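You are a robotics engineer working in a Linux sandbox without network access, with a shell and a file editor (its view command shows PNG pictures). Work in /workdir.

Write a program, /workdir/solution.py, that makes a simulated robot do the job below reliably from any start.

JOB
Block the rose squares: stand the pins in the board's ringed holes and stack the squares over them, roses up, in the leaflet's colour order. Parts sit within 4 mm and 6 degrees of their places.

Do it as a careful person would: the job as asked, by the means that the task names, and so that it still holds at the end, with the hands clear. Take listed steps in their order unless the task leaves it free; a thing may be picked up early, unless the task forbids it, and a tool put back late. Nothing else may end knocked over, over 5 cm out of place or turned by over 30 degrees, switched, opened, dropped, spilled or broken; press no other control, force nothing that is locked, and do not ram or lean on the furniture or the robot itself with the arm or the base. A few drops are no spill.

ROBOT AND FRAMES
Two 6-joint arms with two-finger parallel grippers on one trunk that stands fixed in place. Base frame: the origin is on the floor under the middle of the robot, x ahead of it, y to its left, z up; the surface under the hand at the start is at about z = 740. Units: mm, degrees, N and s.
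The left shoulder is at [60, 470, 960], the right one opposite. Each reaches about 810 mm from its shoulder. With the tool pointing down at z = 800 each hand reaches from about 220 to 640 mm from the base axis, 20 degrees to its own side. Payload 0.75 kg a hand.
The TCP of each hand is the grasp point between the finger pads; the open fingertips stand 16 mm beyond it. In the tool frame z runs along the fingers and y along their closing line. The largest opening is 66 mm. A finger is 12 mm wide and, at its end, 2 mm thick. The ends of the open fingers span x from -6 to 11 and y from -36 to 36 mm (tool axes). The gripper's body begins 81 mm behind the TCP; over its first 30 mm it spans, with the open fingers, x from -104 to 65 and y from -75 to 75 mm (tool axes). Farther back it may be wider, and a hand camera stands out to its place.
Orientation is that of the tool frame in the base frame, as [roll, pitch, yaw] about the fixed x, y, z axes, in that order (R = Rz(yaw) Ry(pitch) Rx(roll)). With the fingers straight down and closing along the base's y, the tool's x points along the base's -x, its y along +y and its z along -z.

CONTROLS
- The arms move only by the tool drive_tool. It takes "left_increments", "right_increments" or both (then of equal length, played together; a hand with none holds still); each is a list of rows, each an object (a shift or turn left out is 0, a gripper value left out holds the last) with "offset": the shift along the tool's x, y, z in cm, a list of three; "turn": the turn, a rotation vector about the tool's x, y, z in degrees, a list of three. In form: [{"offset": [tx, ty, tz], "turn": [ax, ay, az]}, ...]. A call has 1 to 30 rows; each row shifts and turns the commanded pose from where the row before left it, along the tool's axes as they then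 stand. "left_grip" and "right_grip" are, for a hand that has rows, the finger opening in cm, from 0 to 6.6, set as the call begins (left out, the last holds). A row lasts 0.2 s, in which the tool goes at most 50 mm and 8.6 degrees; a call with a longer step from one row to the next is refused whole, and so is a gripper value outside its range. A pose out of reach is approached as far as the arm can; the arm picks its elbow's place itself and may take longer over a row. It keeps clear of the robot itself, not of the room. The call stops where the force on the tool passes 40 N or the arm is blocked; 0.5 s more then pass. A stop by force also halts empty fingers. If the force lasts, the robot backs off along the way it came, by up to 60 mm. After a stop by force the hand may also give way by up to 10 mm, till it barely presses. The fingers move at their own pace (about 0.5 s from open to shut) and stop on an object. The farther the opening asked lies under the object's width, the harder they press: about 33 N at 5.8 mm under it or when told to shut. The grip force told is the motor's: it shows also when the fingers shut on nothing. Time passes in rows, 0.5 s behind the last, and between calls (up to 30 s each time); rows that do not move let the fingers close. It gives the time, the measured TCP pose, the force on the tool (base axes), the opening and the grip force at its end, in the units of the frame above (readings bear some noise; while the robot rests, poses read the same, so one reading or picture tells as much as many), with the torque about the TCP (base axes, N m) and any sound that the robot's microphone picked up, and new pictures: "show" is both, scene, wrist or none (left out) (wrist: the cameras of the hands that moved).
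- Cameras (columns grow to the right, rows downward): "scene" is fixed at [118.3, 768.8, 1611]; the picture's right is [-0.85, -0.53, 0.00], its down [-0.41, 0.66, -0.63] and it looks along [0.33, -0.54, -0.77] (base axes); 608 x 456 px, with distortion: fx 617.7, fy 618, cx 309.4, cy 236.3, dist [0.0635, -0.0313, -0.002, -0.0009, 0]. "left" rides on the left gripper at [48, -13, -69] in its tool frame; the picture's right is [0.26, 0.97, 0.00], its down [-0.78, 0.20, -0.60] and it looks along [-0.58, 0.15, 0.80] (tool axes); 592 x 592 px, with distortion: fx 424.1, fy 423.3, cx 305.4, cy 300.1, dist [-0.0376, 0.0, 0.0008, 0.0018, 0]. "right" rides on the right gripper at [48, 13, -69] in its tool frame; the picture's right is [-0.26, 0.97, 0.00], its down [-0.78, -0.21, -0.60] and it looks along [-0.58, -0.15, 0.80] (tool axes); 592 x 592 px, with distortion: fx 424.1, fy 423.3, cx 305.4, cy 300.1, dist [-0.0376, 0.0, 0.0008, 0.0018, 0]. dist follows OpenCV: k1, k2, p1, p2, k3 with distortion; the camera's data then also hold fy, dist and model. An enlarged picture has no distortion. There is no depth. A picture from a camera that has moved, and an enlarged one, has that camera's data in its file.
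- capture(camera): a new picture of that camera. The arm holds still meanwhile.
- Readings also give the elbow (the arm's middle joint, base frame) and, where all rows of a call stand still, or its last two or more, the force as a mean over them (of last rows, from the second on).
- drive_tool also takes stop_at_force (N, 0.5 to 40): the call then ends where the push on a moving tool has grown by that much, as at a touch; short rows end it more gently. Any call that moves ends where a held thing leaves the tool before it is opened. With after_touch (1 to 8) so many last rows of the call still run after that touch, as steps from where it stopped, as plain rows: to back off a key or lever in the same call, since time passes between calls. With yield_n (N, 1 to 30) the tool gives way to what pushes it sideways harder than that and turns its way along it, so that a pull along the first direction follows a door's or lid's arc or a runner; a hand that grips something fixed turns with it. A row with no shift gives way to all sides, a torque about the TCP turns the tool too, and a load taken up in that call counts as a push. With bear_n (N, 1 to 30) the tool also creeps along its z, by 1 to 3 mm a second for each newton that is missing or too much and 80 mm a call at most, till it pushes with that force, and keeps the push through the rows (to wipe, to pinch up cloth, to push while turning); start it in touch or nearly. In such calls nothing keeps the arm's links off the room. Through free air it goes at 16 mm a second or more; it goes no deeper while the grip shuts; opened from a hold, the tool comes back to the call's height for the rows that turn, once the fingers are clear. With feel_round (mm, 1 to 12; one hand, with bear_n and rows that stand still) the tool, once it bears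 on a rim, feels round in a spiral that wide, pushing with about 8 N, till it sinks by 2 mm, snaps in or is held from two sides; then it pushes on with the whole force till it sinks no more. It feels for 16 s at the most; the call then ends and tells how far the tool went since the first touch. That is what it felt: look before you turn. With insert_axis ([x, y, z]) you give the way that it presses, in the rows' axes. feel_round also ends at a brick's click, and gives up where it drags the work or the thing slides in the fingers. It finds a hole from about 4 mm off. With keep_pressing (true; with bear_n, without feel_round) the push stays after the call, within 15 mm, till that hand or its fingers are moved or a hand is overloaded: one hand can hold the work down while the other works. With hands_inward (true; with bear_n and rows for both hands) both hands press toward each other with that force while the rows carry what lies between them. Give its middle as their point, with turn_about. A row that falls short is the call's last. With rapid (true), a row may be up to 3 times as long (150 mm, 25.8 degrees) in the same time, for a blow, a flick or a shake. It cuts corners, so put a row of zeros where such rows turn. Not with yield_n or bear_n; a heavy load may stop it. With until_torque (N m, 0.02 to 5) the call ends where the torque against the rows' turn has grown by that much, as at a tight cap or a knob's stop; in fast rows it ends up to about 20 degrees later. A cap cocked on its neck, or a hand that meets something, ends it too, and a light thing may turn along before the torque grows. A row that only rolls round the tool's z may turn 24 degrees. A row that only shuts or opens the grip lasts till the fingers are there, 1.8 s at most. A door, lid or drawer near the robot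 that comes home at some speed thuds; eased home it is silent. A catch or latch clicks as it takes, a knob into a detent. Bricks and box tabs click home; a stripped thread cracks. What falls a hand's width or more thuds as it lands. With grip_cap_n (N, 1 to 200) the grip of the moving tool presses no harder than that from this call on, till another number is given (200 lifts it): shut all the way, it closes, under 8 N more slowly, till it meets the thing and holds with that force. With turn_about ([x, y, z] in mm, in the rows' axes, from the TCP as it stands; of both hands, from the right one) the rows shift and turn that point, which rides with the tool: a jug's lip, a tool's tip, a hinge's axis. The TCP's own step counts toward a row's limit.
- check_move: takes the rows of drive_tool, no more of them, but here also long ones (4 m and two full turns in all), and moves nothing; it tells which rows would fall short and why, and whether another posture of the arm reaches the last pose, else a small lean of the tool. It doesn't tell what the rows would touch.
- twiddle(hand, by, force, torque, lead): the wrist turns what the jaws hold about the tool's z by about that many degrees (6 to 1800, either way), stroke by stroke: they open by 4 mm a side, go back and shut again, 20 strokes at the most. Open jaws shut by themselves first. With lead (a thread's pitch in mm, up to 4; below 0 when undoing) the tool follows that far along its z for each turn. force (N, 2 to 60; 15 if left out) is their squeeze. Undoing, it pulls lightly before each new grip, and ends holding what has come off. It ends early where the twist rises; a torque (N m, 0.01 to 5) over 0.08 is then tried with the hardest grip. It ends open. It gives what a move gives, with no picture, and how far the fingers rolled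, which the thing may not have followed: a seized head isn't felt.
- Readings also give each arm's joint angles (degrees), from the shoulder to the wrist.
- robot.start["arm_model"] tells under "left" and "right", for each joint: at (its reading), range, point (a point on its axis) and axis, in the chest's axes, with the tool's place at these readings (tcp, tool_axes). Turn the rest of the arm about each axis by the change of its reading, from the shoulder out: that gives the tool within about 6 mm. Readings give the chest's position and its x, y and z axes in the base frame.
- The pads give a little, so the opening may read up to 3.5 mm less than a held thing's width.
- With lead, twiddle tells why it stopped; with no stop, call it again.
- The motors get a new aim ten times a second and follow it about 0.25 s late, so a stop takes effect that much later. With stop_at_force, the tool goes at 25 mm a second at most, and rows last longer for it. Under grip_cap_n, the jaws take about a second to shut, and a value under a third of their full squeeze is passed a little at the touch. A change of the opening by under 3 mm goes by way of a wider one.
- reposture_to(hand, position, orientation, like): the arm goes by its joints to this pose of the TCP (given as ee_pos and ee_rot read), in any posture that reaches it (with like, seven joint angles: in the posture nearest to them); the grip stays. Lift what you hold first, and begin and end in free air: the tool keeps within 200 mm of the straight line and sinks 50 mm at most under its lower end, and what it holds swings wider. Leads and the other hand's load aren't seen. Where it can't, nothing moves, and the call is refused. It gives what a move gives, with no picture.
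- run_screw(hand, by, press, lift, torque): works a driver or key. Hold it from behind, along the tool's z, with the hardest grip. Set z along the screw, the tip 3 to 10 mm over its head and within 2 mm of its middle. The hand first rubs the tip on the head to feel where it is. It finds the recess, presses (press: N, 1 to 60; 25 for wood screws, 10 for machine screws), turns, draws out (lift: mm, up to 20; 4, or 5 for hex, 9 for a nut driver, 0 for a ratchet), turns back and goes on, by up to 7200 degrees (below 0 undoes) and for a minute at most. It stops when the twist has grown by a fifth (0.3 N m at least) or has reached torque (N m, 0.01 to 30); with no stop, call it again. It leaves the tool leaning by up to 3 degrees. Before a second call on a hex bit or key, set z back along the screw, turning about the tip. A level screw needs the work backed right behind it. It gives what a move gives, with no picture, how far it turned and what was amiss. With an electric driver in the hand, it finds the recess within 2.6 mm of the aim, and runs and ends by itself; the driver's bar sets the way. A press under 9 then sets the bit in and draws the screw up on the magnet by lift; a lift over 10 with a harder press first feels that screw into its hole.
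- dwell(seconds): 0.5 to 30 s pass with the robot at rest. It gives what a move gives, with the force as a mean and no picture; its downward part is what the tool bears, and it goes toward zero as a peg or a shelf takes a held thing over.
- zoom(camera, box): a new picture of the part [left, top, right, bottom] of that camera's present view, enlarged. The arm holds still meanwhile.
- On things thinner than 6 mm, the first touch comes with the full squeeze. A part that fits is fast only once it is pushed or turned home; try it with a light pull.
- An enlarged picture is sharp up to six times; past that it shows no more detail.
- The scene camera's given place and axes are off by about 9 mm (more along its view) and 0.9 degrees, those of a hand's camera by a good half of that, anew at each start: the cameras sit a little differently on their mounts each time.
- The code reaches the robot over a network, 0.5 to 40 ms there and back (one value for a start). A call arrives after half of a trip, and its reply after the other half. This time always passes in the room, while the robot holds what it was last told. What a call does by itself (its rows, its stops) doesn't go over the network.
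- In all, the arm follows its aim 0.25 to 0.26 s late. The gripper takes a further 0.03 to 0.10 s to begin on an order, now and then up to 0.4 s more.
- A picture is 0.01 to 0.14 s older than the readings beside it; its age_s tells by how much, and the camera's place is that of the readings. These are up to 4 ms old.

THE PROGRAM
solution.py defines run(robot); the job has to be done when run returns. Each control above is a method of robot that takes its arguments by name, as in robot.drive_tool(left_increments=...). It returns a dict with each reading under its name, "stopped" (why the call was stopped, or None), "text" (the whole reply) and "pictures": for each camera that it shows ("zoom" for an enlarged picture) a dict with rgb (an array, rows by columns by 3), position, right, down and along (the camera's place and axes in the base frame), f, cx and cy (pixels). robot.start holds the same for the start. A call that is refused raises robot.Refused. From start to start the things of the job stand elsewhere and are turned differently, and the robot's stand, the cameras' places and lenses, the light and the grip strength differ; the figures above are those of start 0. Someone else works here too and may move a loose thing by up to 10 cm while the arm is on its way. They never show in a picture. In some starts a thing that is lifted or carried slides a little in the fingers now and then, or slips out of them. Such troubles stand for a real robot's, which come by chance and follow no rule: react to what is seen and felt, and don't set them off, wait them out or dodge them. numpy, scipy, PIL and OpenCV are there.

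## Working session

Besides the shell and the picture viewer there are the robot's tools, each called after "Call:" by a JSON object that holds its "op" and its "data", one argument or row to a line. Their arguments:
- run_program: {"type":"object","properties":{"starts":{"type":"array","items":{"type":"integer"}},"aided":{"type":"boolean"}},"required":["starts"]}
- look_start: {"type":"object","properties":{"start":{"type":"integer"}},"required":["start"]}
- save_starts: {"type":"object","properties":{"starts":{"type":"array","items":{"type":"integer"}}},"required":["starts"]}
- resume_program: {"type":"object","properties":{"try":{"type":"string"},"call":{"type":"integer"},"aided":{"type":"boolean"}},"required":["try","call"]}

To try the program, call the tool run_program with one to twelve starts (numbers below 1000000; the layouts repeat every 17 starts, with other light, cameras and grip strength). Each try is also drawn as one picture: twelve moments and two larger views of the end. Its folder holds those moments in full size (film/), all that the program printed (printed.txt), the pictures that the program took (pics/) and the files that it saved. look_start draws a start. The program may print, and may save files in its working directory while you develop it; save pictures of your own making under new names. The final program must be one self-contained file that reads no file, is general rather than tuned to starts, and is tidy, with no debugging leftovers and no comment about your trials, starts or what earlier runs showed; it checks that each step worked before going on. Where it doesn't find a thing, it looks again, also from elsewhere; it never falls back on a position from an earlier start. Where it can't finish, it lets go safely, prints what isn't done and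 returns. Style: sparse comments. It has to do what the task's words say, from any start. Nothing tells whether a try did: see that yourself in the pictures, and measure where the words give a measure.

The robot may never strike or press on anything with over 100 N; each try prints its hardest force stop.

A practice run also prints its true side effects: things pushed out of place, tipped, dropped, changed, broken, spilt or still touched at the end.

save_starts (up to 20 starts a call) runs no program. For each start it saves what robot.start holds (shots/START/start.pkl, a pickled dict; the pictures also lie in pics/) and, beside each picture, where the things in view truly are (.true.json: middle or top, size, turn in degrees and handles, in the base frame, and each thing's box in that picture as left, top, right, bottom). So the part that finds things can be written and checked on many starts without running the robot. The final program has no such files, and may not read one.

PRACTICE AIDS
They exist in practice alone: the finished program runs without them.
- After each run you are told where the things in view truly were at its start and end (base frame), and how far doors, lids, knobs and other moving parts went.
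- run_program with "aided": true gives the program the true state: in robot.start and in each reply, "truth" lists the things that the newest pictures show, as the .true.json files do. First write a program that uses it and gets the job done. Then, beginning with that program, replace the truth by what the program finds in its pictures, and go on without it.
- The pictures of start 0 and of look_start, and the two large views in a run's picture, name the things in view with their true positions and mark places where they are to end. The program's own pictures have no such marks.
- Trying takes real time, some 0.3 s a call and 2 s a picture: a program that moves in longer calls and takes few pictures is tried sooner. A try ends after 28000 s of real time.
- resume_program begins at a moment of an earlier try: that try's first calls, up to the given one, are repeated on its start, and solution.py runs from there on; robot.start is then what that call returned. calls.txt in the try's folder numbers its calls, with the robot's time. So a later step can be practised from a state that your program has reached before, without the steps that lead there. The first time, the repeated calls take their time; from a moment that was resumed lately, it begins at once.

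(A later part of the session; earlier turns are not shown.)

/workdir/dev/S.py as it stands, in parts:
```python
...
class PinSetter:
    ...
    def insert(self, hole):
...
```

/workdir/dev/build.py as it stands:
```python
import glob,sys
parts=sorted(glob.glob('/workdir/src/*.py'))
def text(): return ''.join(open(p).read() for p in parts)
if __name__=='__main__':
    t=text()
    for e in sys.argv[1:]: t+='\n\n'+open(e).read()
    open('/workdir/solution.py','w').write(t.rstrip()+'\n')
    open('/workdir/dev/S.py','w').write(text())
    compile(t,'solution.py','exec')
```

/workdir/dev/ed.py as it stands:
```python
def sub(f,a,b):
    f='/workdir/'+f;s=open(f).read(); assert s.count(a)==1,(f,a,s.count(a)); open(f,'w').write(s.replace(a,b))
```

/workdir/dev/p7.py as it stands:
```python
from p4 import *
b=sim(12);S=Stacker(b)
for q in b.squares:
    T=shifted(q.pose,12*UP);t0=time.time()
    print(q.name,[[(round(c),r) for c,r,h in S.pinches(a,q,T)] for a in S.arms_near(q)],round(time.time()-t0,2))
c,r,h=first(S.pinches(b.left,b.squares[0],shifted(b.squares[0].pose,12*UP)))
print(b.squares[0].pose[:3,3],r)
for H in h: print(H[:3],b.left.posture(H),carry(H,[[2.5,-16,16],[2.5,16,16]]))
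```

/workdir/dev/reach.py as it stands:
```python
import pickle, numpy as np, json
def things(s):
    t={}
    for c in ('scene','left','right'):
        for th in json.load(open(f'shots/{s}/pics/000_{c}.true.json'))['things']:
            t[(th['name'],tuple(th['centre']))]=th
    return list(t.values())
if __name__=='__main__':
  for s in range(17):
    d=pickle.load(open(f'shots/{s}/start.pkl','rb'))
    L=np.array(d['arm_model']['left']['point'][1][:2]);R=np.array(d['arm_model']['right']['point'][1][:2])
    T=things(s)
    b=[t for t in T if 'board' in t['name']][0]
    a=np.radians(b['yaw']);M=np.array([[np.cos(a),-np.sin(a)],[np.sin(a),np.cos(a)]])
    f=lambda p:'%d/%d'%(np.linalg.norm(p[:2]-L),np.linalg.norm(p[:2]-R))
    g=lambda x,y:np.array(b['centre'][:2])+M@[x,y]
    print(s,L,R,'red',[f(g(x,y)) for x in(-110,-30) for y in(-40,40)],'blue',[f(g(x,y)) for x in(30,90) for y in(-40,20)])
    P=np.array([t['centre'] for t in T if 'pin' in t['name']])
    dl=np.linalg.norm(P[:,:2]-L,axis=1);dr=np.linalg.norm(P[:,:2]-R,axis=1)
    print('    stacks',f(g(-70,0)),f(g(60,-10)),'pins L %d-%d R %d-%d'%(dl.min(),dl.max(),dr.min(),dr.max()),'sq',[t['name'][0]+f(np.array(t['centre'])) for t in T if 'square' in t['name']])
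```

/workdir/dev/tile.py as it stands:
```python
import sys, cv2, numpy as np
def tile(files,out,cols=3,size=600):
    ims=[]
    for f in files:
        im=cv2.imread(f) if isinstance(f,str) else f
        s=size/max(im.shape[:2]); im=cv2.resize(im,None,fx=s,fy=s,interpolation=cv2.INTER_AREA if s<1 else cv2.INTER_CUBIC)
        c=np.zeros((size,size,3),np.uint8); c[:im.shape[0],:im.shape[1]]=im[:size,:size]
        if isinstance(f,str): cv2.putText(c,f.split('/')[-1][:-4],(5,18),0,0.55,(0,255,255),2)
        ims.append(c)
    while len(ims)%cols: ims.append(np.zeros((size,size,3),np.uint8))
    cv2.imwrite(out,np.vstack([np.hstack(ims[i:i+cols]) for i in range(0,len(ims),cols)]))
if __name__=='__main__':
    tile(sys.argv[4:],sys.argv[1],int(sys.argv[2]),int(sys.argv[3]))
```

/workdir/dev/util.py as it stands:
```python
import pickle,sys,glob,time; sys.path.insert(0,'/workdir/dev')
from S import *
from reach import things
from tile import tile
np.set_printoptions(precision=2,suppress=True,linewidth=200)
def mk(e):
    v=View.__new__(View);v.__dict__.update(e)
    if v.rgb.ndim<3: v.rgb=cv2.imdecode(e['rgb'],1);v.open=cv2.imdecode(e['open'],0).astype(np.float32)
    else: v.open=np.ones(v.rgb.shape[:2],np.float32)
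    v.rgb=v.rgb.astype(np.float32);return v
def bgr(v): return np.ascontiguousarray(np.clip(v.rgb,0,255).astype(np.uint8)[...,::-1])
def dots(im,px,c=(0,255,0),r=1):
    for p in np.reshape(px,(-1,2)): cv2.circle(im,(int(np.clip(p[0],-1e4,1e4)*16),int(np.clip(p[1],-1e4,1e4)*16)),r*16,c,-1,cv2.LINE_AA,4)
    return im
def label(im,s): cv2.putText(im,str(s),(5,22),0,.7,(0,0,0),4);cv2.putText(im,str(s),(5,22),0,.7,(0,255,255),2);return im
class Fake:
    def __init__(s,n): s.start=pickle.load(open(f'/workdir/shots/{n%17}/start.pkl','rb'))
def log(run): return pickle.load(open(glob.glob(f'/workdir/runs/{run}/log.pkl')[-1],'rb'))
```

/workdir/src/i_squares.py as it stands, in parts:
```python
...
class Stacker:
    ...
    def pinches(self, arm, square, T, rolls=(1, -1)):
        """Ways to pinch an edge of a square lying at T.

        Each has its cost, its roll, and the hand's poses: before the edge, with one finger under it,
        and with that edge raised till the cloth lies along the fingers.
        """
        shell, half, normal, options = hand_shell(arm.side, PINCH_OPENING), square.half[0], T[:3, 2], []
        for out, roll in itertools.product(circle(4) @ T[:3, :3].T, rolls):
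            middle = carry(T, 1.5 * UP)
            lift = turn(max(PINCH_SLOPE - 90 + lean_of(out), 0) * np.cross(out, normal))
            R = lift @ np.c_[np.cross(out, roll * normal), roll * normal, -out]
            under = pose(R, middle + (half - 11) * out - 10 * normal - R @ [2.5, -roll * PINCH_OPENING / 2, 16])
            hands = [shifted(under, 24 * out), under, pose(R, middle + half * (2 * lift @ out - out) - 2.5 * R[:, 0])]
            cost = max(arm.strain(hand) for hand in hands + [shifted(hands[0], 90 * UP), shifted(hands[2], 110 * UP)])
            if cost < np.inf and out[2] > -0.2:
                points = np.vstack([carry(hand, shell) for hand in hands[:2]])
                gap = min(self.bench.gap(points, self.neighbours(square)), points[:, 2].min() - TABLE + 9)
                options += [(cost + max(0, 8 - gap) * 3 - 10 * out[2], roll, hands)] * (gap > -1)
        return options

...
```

```bash
cd /workdir; python3 - <<'E'
import sys; sys.path.insert(0,'dev')
from ed import sub
sub('src/i_squares.py','''                options += [(cost + max(0, 8 - gap) * 3 - 10 * out[2], roll, hands)] * (gap > -1)
''','''                if gap > -1:
                    options.append((cost + max(0, 8 - gap) * 3 - 10 * out[2], roll, hands))
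''')
E
python3 dev/build.py dev/x_common.py dev/x9.py;python3 dev/p7.py
```

```text
teal square [[(20, 1), (23, -1), (3, 1), (2, -1), (6, 1), (5, -1)]] 0.02
blue square [[(7, -1), (6, 1), (2, 1), (3, -1), (14, 1), (11, -1)]] 0.02
yellow square [[], [(3, 1), (10, -1)]] 0.01
orange square [[(5, 1), (4, -1), (3, 1), (5, -1), (2, 1), (2, -1)]] 0.02
purple square [[(4, 1), (6, -1), (5, 1)]] 0.01
green square [[(4, 1), (6, -1), (7, -1)]] 0.01
pink square [[(3, 1), (28, -1)], [(4, 1), (5, -1), (4, 1), (27, -1)]] 0.02
[337. 348. 740.] -1
[[ -0.05   0.82  -0.57 396.12]
 [  1.     0.04  -0.03 348.59]
 [  0.    -0.57  -0.82 765.78]] [ 14.36  43.27  90.72  10.01  79.92 -77.41] [[373.74 349.93 761.85]
 [399.91 351.3  743.5 ]]
[[ -0.05   0.82  -0.57 372.15]
 [  1.     0.04  -0.03 347.34]
 [  0.    -0.57  -0.82 765.78]] [ 15.29  40.26  97.25  10.67  76.34 -77.4 ] [[349.77 348.67 761.85]
 [375.95 350.04 743.5 ]]
[[ -0.05   0.82  -0.57 344.48]
 [  1.     0.04  -0.03 345.89]
 [  0.    -0.57  -0.82 835.42]] [ 16.49  27.58 104.11  11.14  81.89 -75.43] [[322.09 347.22 831.49]
 [348.27 348.59 813.13]]
```

Call:
{"op": "run_program", "data": {
  "starts": [12],
  "aided": true
}}

```text
start 12: the program ran to its end; ended at 367 s after 284 calls; force stops 0; side effects: none; picture: runs/024_start12/film.png
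truly, at the start (base frame, mm): blocking board middle [523.0, 161.0, 752.0], turned -91.0 degrees; blocking pin middle [302.0, 142.0, 789.0], turned -66.0 degrees; blocking pin middle [335.0, 157.0, 789.0], turned -66.0 degrees; blocking pin middle [318.0, 106.0, 789.0], turned -66.0 degrees; blocking pin middle [351.0, 121.0, 789.0], turned -66.0 degrees; large rose square middle [337.0, 348.0, 747.0], turned -87.0 degrees; large rose square middle [525.0, -58.0, 747.0], turned -104.0 degrees; large rose square middle [542.0, 410.0, 747.0], turned -102.0 degrees; large rose square middle [340.0, -110.0, 747.0], turned -143.0 degrees; blocking pin middle [335.0, 69.0, 789.0], turned -66.0 degrees; blocking pin middle [368.0, 84.0, 789.0], turned -66.0 degrees; blocking pin middle [351.0, 33.0, 789.0], turned -66.0 degrees; blocking pin middle [384.0, 48.0, 789.0], turned -66.0 degrees; small rose square middle [327.0, -248.0, 747.0], turned 177.0 degrees; small rose square middle [367.0, 500.0, 747.0], turned 101.0 degrees; small rose square middle [602.0, -200.0, 747.0], turned -136.0 degrees
truly, at the end (base frame, mm): blocking board middle [523.0, 161.0, 752.0], turned -91.0 degrees; blocking pin middle [302.0, 142.0, 789.0], turned -66.0 degrees; blocking pin middle [335.0, 157.0, 789.0], turned -66.0 degrees; blocking pin middle [318.0, 106.0, 789.0], turned -66.0 degrees; blocking pin middle [351.0, 121.0, 789.0], turned -66.0 degrees; large rose square middle [270.0, 272.0, 747.0], turned -27.0 degrees; large rose square middle [505.0, -82.0, 747.0], turned -156.0 degrees; large rose square middle [504.0, 388.0, 747.0], turned 16.0 degrees; large rose square middle [340.0, -110.0, 747.0], turned -143.0 degrees; blocking pin middle [335.0, 69.0, 789.0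], turned -66.0 degrees; blocking pin middle [368.0, 84.0, 789.0], turned -66.0 degrees; blocking pin middle [351.0, 33.0, 789.0], turned -66.0 degrees; blocking pin middle [384.0, 48.0, 789.0], turned -66.0 degrees; small rose square middle [327.0, -248.0, 747.0], turned 177.0 degrees; small rose square middle [370.0, 423.0, 747.0], turned 175.0 degrees; small rose square middle [663.0, -246.0, 747.0], turned -41.0 degrees
teal (moved teal square 25 [-69 -75]) | 26 [266 267 737] 0  ['[270, 272, 747] yaw -27.0 tilt 0 z [740.0, 755.0]'] 
yellow (moved yellow square 30 [-31 -29]) | 30 [483 -94 752] 1 UPSET ['[494, -88, 747] yaw -156.0 tilt 180 z [740.0, 755.0]'] [T the fingers missed the yellow square 33 176] | 34 [485 -93 752] 2 UPSET ['[498, -85, 747] yaw -156.0 tilt 180 z [740.0, 755.0]'] [T the fingers missed the yellow square 37 208] 
purple (moved purple square 43 [-14 -81]) (moved purple square 44 [ 10 -14]) | 44 [535 306 758] 17  ['[540, 317, 765] yaw -20.0 tilt 16 z [740.0, 791.0]'] >l purple | 50 [501 380 739] 0  ['[504, 388, 747] yaw 16.0 tilt 0 z [740.0, 755.0]'] 
green (moved green square 54 [ 61 -47]) | 55 [ 647 -256  737] 0  ['[663, -246, 747] yaw -41.0 tilt 0 z [740.0, 755.0]'] 
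orange (moved orange square 59 [  2 -77]) | 60 [368 418 736] 0  ['[370, 423, 747] yaw 175.0 tilt 0 z [740.0, 755.0]']
```

```bash
cd /workdir; python3 - <<'E'
import sys; sys.path.insert(0,'dev')
from util import *
M=pickle.load(open('runs/024_start12/moves.pkl','rb'))
for m in M:
    if m['log']==33: print(m['log'],m['side'],m['T'][:3,3],m['e'],m['w'],m['F'],m['k'])
L=log('024_start12');print([(e['call'],e['time']) for e in L[29:35]])
E
ls runs/024_start12/film; sed -n 132,146p runs/024_start12/calls.txt
```

```text
33 right [ 425.84 -117.15  777.79] [ 0.   -0.81  0.69] (66.0, 32.0) [0.3, 0.5, -1.7] {'grip': 32.0}
33 right [ 425.84 -117.15  767.79] [ 1.15 -0.19  0.11] (32.0, 32.0) [3.5, 5.0, -2.3] {'free': False}
33 right [ 425.84 -117.15  767.79] [-0.96 -0.57 -0.4 ] (32.0, 32.0) [-1.7, -3.0, -0.4] {'free': False}
33 right [ 425.84 -117.15  767.79] [-0.23  0.35 -0.18] (32.0, 32.0) [-0.8, 0.6, -1.9] {'free': False}
33 right [ 447.8  -107.49  767.18] [-1.29 -0.18 -1.54] (32.0, 32.0) [-1.2, -2.4, -0.6] {'free': False}
33 right [473.44 -96.39 834.55] [-0.13  1.67  0.76] (32.0, 32.0) [4.3, 5.8, -1.6] {'free': False}
33 right [473.62 -94.72 896.7 ] [1.79 0.82 1.2 ] (45.6, 45.6) [5.4, 5.7, 1.3] {'loose': True}
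[(113, 133.3), (124, 152.2), (128, 157.5), (131, 160.1), (145, 183.5), (150, 189.9)]
00_0s.png
01_26s.png
02_43s.png
03_66s.png
04_90s.png
05_114s.png
06_136s.png
07_171s.png
08_215s.png
09_266s.png
10_313s.png
11_367s.png
132 162.0 s reposture_to
133 164.0 s drive_tool
134 165.7 s drive_tool
135 167.1 s drive_tool
136 168.5 s drive_tool
137 170.8 s drive_tool
138 174.6 s drive_tool
139 175.9 s drive_tool
140 177.3 s drive_tool
141 179.0 s drive_tool
142 180.7 s reposture_to
143 182.5 s reposture_to
144 183.5 s dwell
145 183.5 s capture
146 185.6 s reposture_to
```

```bash
cd /workdir; cat > solution.py <<'E'
def run(robot):
    print(robot.start['right_gripper_width'],robot.start['right_gripper_force'])
    robot.capture(camera='right');robot.capture(camera='scene')
    r=robot.drive_tool(right_increments=[{'offset':[0,0,-1]}]*6);print(r['text'][:600])
    robot.capture(camera='right')
E
```

```text
(no output)
```

Call:
{"op": "resume_program", "data": {
  "try": "runs/024_start12",
  "call": 139
}}

```text
start 12: the program ran to its end; ended at 178 s after 4 calls; force stops 0; side effects: none; picture: runs/025_start12/film.png
truly, at the start (base frame, mm): blocking board middle [523.0, 161.0, 752.0], turned -91.0 degrees; blocking pin middle [302.0, 142.0, 789.0], turned -66.0 degrees; blocking pin middle [335.0, 157.0, 789.0], turned -66.0 degrees; blocking pin middle [318.0, 106.0, 789.0], turned -66.0 degrees; blocking pin middle [351.0, 121.0, 789.0], turned -66.0 degrees; large rose square middle [337.0, 348.0, 747.0], turned -87.0 degrees; large rose square middle [525.0, -58.0, 747.0], turned -104.0 degrees; large rose square middle [542.0, 410.0, 747.0], turned -102.0 degrees; large rose square middle [340.0, -110.0, 747.0], turned -143.0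 degrees; blocking pin middle [335.0, 69.0, 789.0], turned -66.0 degrees; blocking pin middle [368.0, 84.0, 789.0], turned -66.0 degrees; blocking pin middle [351.0, 33.0, 789.0], turned -66.0 degrees; blocking pin middle [384.0, 48.0, 789.0], turned -66.0 degrees; small rose square middle [327.0, -248.0, 747.0], turned 177.0 degrees; small rose square middle [367.0, 500.0, 747.0], turned 101.0 degrees; small rose square middle [602.0, -200.0, 747.0], turned -136.0 degrees
truly, at the end (base frame, mm): blocking board middle [523.0, 161.0, 752.0], turned -91.0 degrees; blocking pin middle [302.0, 142.0, 789.0], turned -66.0 degrees; blocking pin middle [335.0, 157.0, 789.0], turned -66.0 degrees; blocking pin middle [318.0, 106.0, 789.0], turned -66.0 degrees; blocking pin middle [351.0, 121.0, 789.0], turned -66.0 degrees; large rose square middle [270.0, 272.0, 747.0], turned -27.0 degrees; large rose square middle [498.0, -85.0, 747.0], turned -156.0 degrees; large rose square middle [542.0, 410.0, 747.0], turned -102.0 degrees; large rose square middle [340.0, -110.0, 747.0], turned -143.0 degrees; blocking pin middle [335.0, 69.0, 789.0], turned -66.0 degrees; blocking pin middle [368.0, 84.0, 789.0], turned -66.0 degrees; blocking pin middle [351.0, 33.0, 789.0], turned -66.0 degrees; blocking pin middle [384.0, 48.0, 789.0], turned -66.0 degrees; small rose square middle [327.0, -248.0, 747.0], turned 177.0 degrees; small rose square middle [367.0, 500.0, 747.0], turned 101.0 degrees; pin block middle [344.0, 96.0, 752.0], turned -66.0 degrees
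0.0 18.5
time_s: 177.7
left_ee_pos: [320.5, 479.8, 1031.8]
left_ee_rot: [177.6, 1.3, -178.3]
left_ft_force: [4.9, -0.2, -0.9]
left_ft_torque: [0.05, -0.09, 0.02]
left_gripper_width: 66.0
left_gripper_force: 0.1
left_joint angles: [-0.3, -19.1, 0.0, 115.1, -2.4, 82.8, 1.7]
left_elbow: [18.0, 470.1, 1262.9]
right_ee_pos: [455.2, -105.2, 880.0]
right_ee_rot: [-144.8, 3.6, -68.3]
right_ft_force: [9.8, 10.8, -5.9]
right_ft_torque: [0.25, -0.16, 0.13]
right_gripper_width: 0.0
right_gripper_force: 18.1
right_joint angles: [47.0, 24.3, 0.0, 99.3, -27.8, 25.4, -41.7]
right_elbow: [180.9, -340.1, 1209.1]
right j
```

```bash
cd /workdir; ls runs/025_start12/pics; python3 dev/tile.py dev/t.png 3 520 runs/025_start12/pics/*.png
```

```text
167_right.json
167_right.png
168_scene.json
168_scene.png
170_right.json
170_right.png
```

View /workdir/dev/t.png

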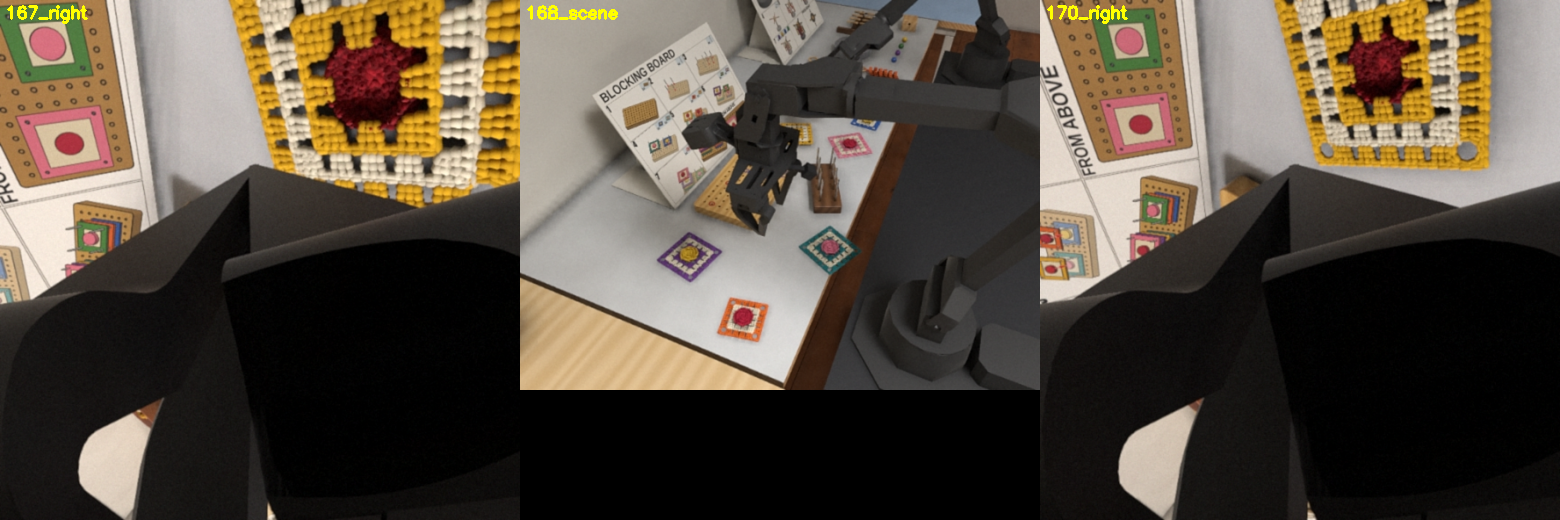

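```bash
cd /workdir; cat > solution.py <<'E'
import numpy as np
from scipy.spatial.transform import Rotation
def run(robot):
    R=Rotation.from_euler('xyz',robot.start['right_ee_rot'],degrees=True).as_matrix()
    robot.capture(camera='right')
    d=R.T@np.array([25.6,11.1,67.4])/10
    for i in range(5):
        r=robot.drive_tool(right_increments=[{'offset':(d/20).tolist()}]*3);r=robot.capture(camera='right');print([(t['centre'],t['tilt']) for t in r['truth'] if 'large' in t['name']])
E
```

```text
(no output)
```

Call:
{"op": "resume_program", "data": {
  "try": "runs/024_start12",
  "call": 137,
  "aided": true
}}

```text
start 12: the program ran to its end; ended at 177 s after 11 calls; force stops 0; side effects: blocking yellow is still touched; picture: runs/026_start12/film.png
truly, at the start (base frame, mm): blocking board middle [523.0, 161.0, 752.0], turned -91.0 degrees; blocking pin middle [302.0, 142.0, 789.0], turned -66.0 degrees; blocking pin middle [335.0, 157.0, 789.0], turned -66.0 degrees; blocking pin middle [318.0, 106.0, 789.0], turned -66.0 degrees; blocking pin middle [351.0, 121.0, 789.0], turned -66.0 degrees; large rose square middle [337.0, 348.0, 747.0], turned -87.0 degrees; large rose square middle [525.0, -58.0, 747.0], turned -104.0 degrees; large rose square middle [542.0, 410.0, 747.0], turned -102.0 degrees; large rose square middle [340.0, -110.0, 747.0], turned -143.0 degrees; blocking pin middle [335.0, 69.0, 789.0], turned -66.0 degrees; blocking pin middle [368.0, 84.0, 789.0], turned -66.0 degrees; blocking pin middle [351.0, 33.0, 789.0], turned -66.0 degrees; blocking pin middle [384.0, 48.0, 789.0], turned -66.0 degrees; small rose square middle [327.0, -248.0, 747.0], turned 177.0 degrees; small rose square middle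 [367.0, 500.0, 747.0], turned 101.0 degrees; small rose square middle [602.0, -200.0, 747.0], turned -136.0 degrees
truly, at the end (base frame, mm): blocking board middle [523.0, 161.0, 752.0], turned -91.0 degrees; blocking pin middle [302.0, 142.0, 789.0], turned -66.0 degrees; blocking pin middle [335.0, 157.0, 789.0], turned -66.0 degrees; blocking pin middle [318.0, 106.0, 789.0], turned -66.0 degrees; blocking pin middle [351.0, 121.0, 789.0], turned -66.0 degrees; large rose square middle [270.0, 272.0, 747.0], turned -27.0 degrees; large rose square middle [506.0, -82.0, 760.0], turned -156.0 degrees; large rose square middle [542.0, 410.0, 747.0], turned -102.0 degrees; large rose square middle [340.0, -110.0, 747.0], turned -143.0 degrees; blocking pin middle [335.0, 69.0, 789.0], turned -66.0 degrees; blocking pin middle [368.0, 84.0, 789.0], turned -66.0 degrees; blocking pin middle [351.0, 33.0, 789.0], turned -66.0 degrees; blocking pin middle [384.0, 48.0, 789.0], turned -66.0 degrees; small rose square middle [327.0, -248.0, 747.0], turned 177.0 degrees; small rose square middle [367.0, 500.0, 747.0], turned 101.0 degrees; pin block middle [344.0, 96.0, 752.0], turned -66.0 degrees
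[([270.0, 272.0, 747.0], 0), ([497.0, -87.0, 747.0], 180), ([542.0, 410.0, 747.0], 0), ([340.0, -110.0, 747.0], 0)]
[([270.0, 272.0, 747.0], 0), ([500.0, -85.0, 749.0], 172), ([542.0, 410.0, 747.0], 0), ([340.0, -110.0, 747.0], 0)]
[([270.0, 272.0, 747.0], 0), ([501.0, -85.0, 751.0], 164), ([542.0, 410.0, 747.0], 0), ([340.0, -110.0, 747.0], 0)]
[([270.0, 272.0, 747.0], 0), ([504.0, -83.0, 756.0], 158), ([542.0, 410.0, 747.0], 0), ([340.0, -110.0, 747.0], 0)]
[([270.0, 272.0, 747.0], 0), ([506.0, -82.0, 760.0], 153), ([542.0, 410.0, 747.0], 0), ([340.0, -110.0, 747.0], 0)]
```

```bash
cd /workdir; python3 dev/tile.py dev/t.png 3 500 runs/026_start12/pics/*.png
```

```text
(no output)
```

View /workdir/dev/t.png

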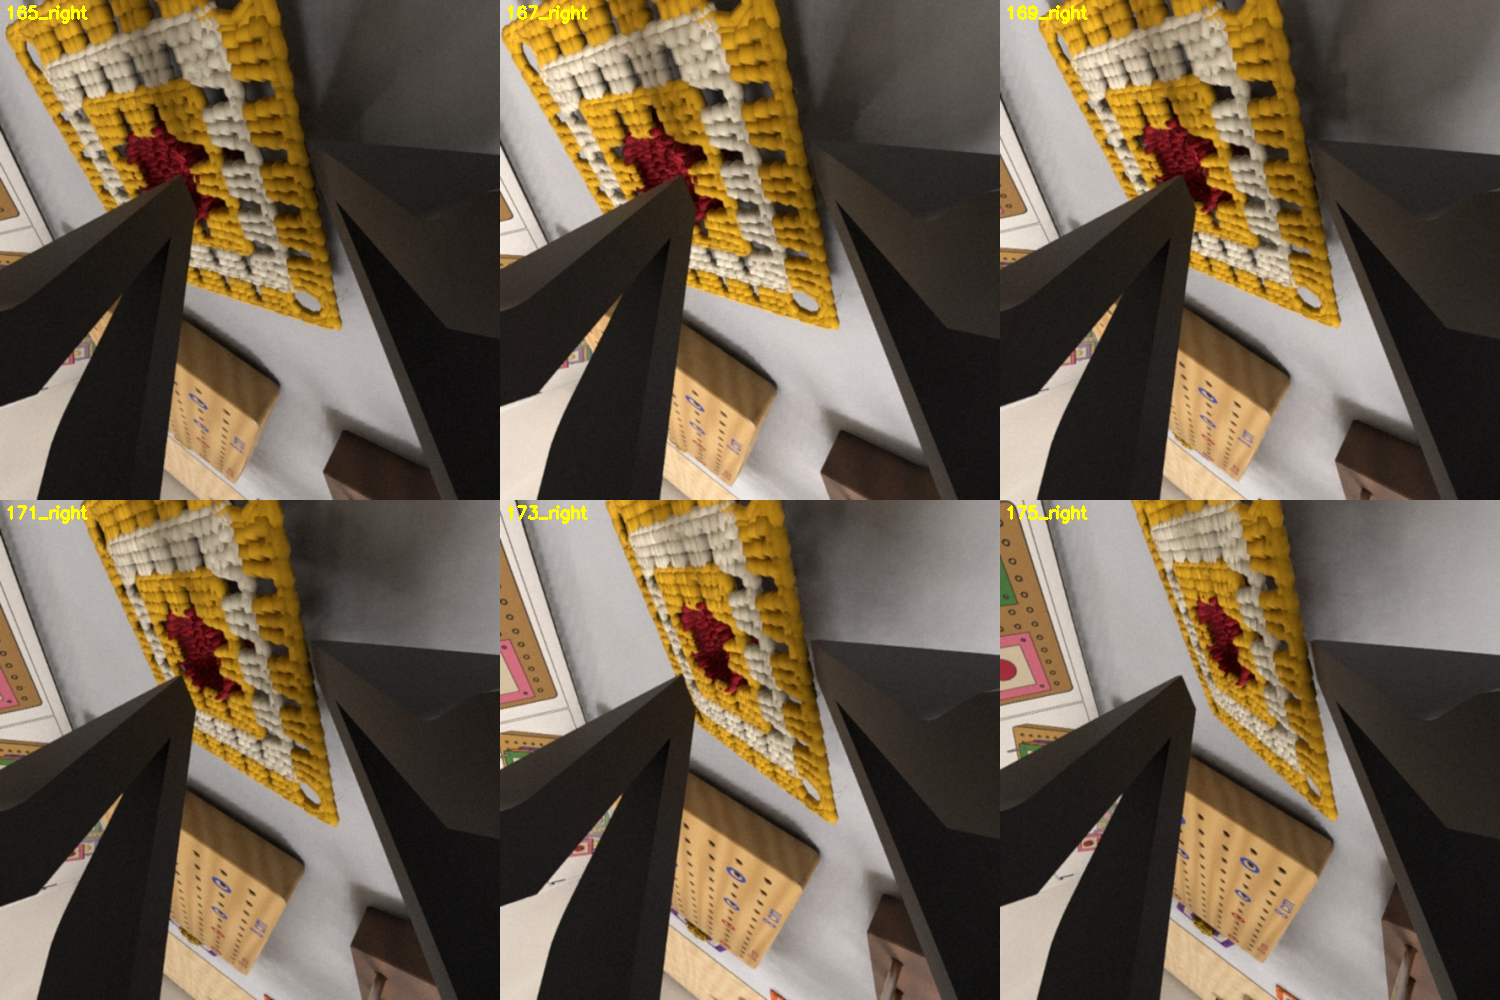

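```bash
cd /workdir && ls && wc -l src/*.py
```

```text
dev
pics
runs
shots
solution.py
src
start0
  118 src/a_geom.py
   79 src/b_cam.py
  196 src/c_things.py
   90 src/d_board.py
   54 src/d_pinview.py
   73 src/e_hand.py
  263 src/f_arm.py
  153 src/g_job.py
  171 src/h_pins.py
  407 src/i_squares.py
 1604 total
```

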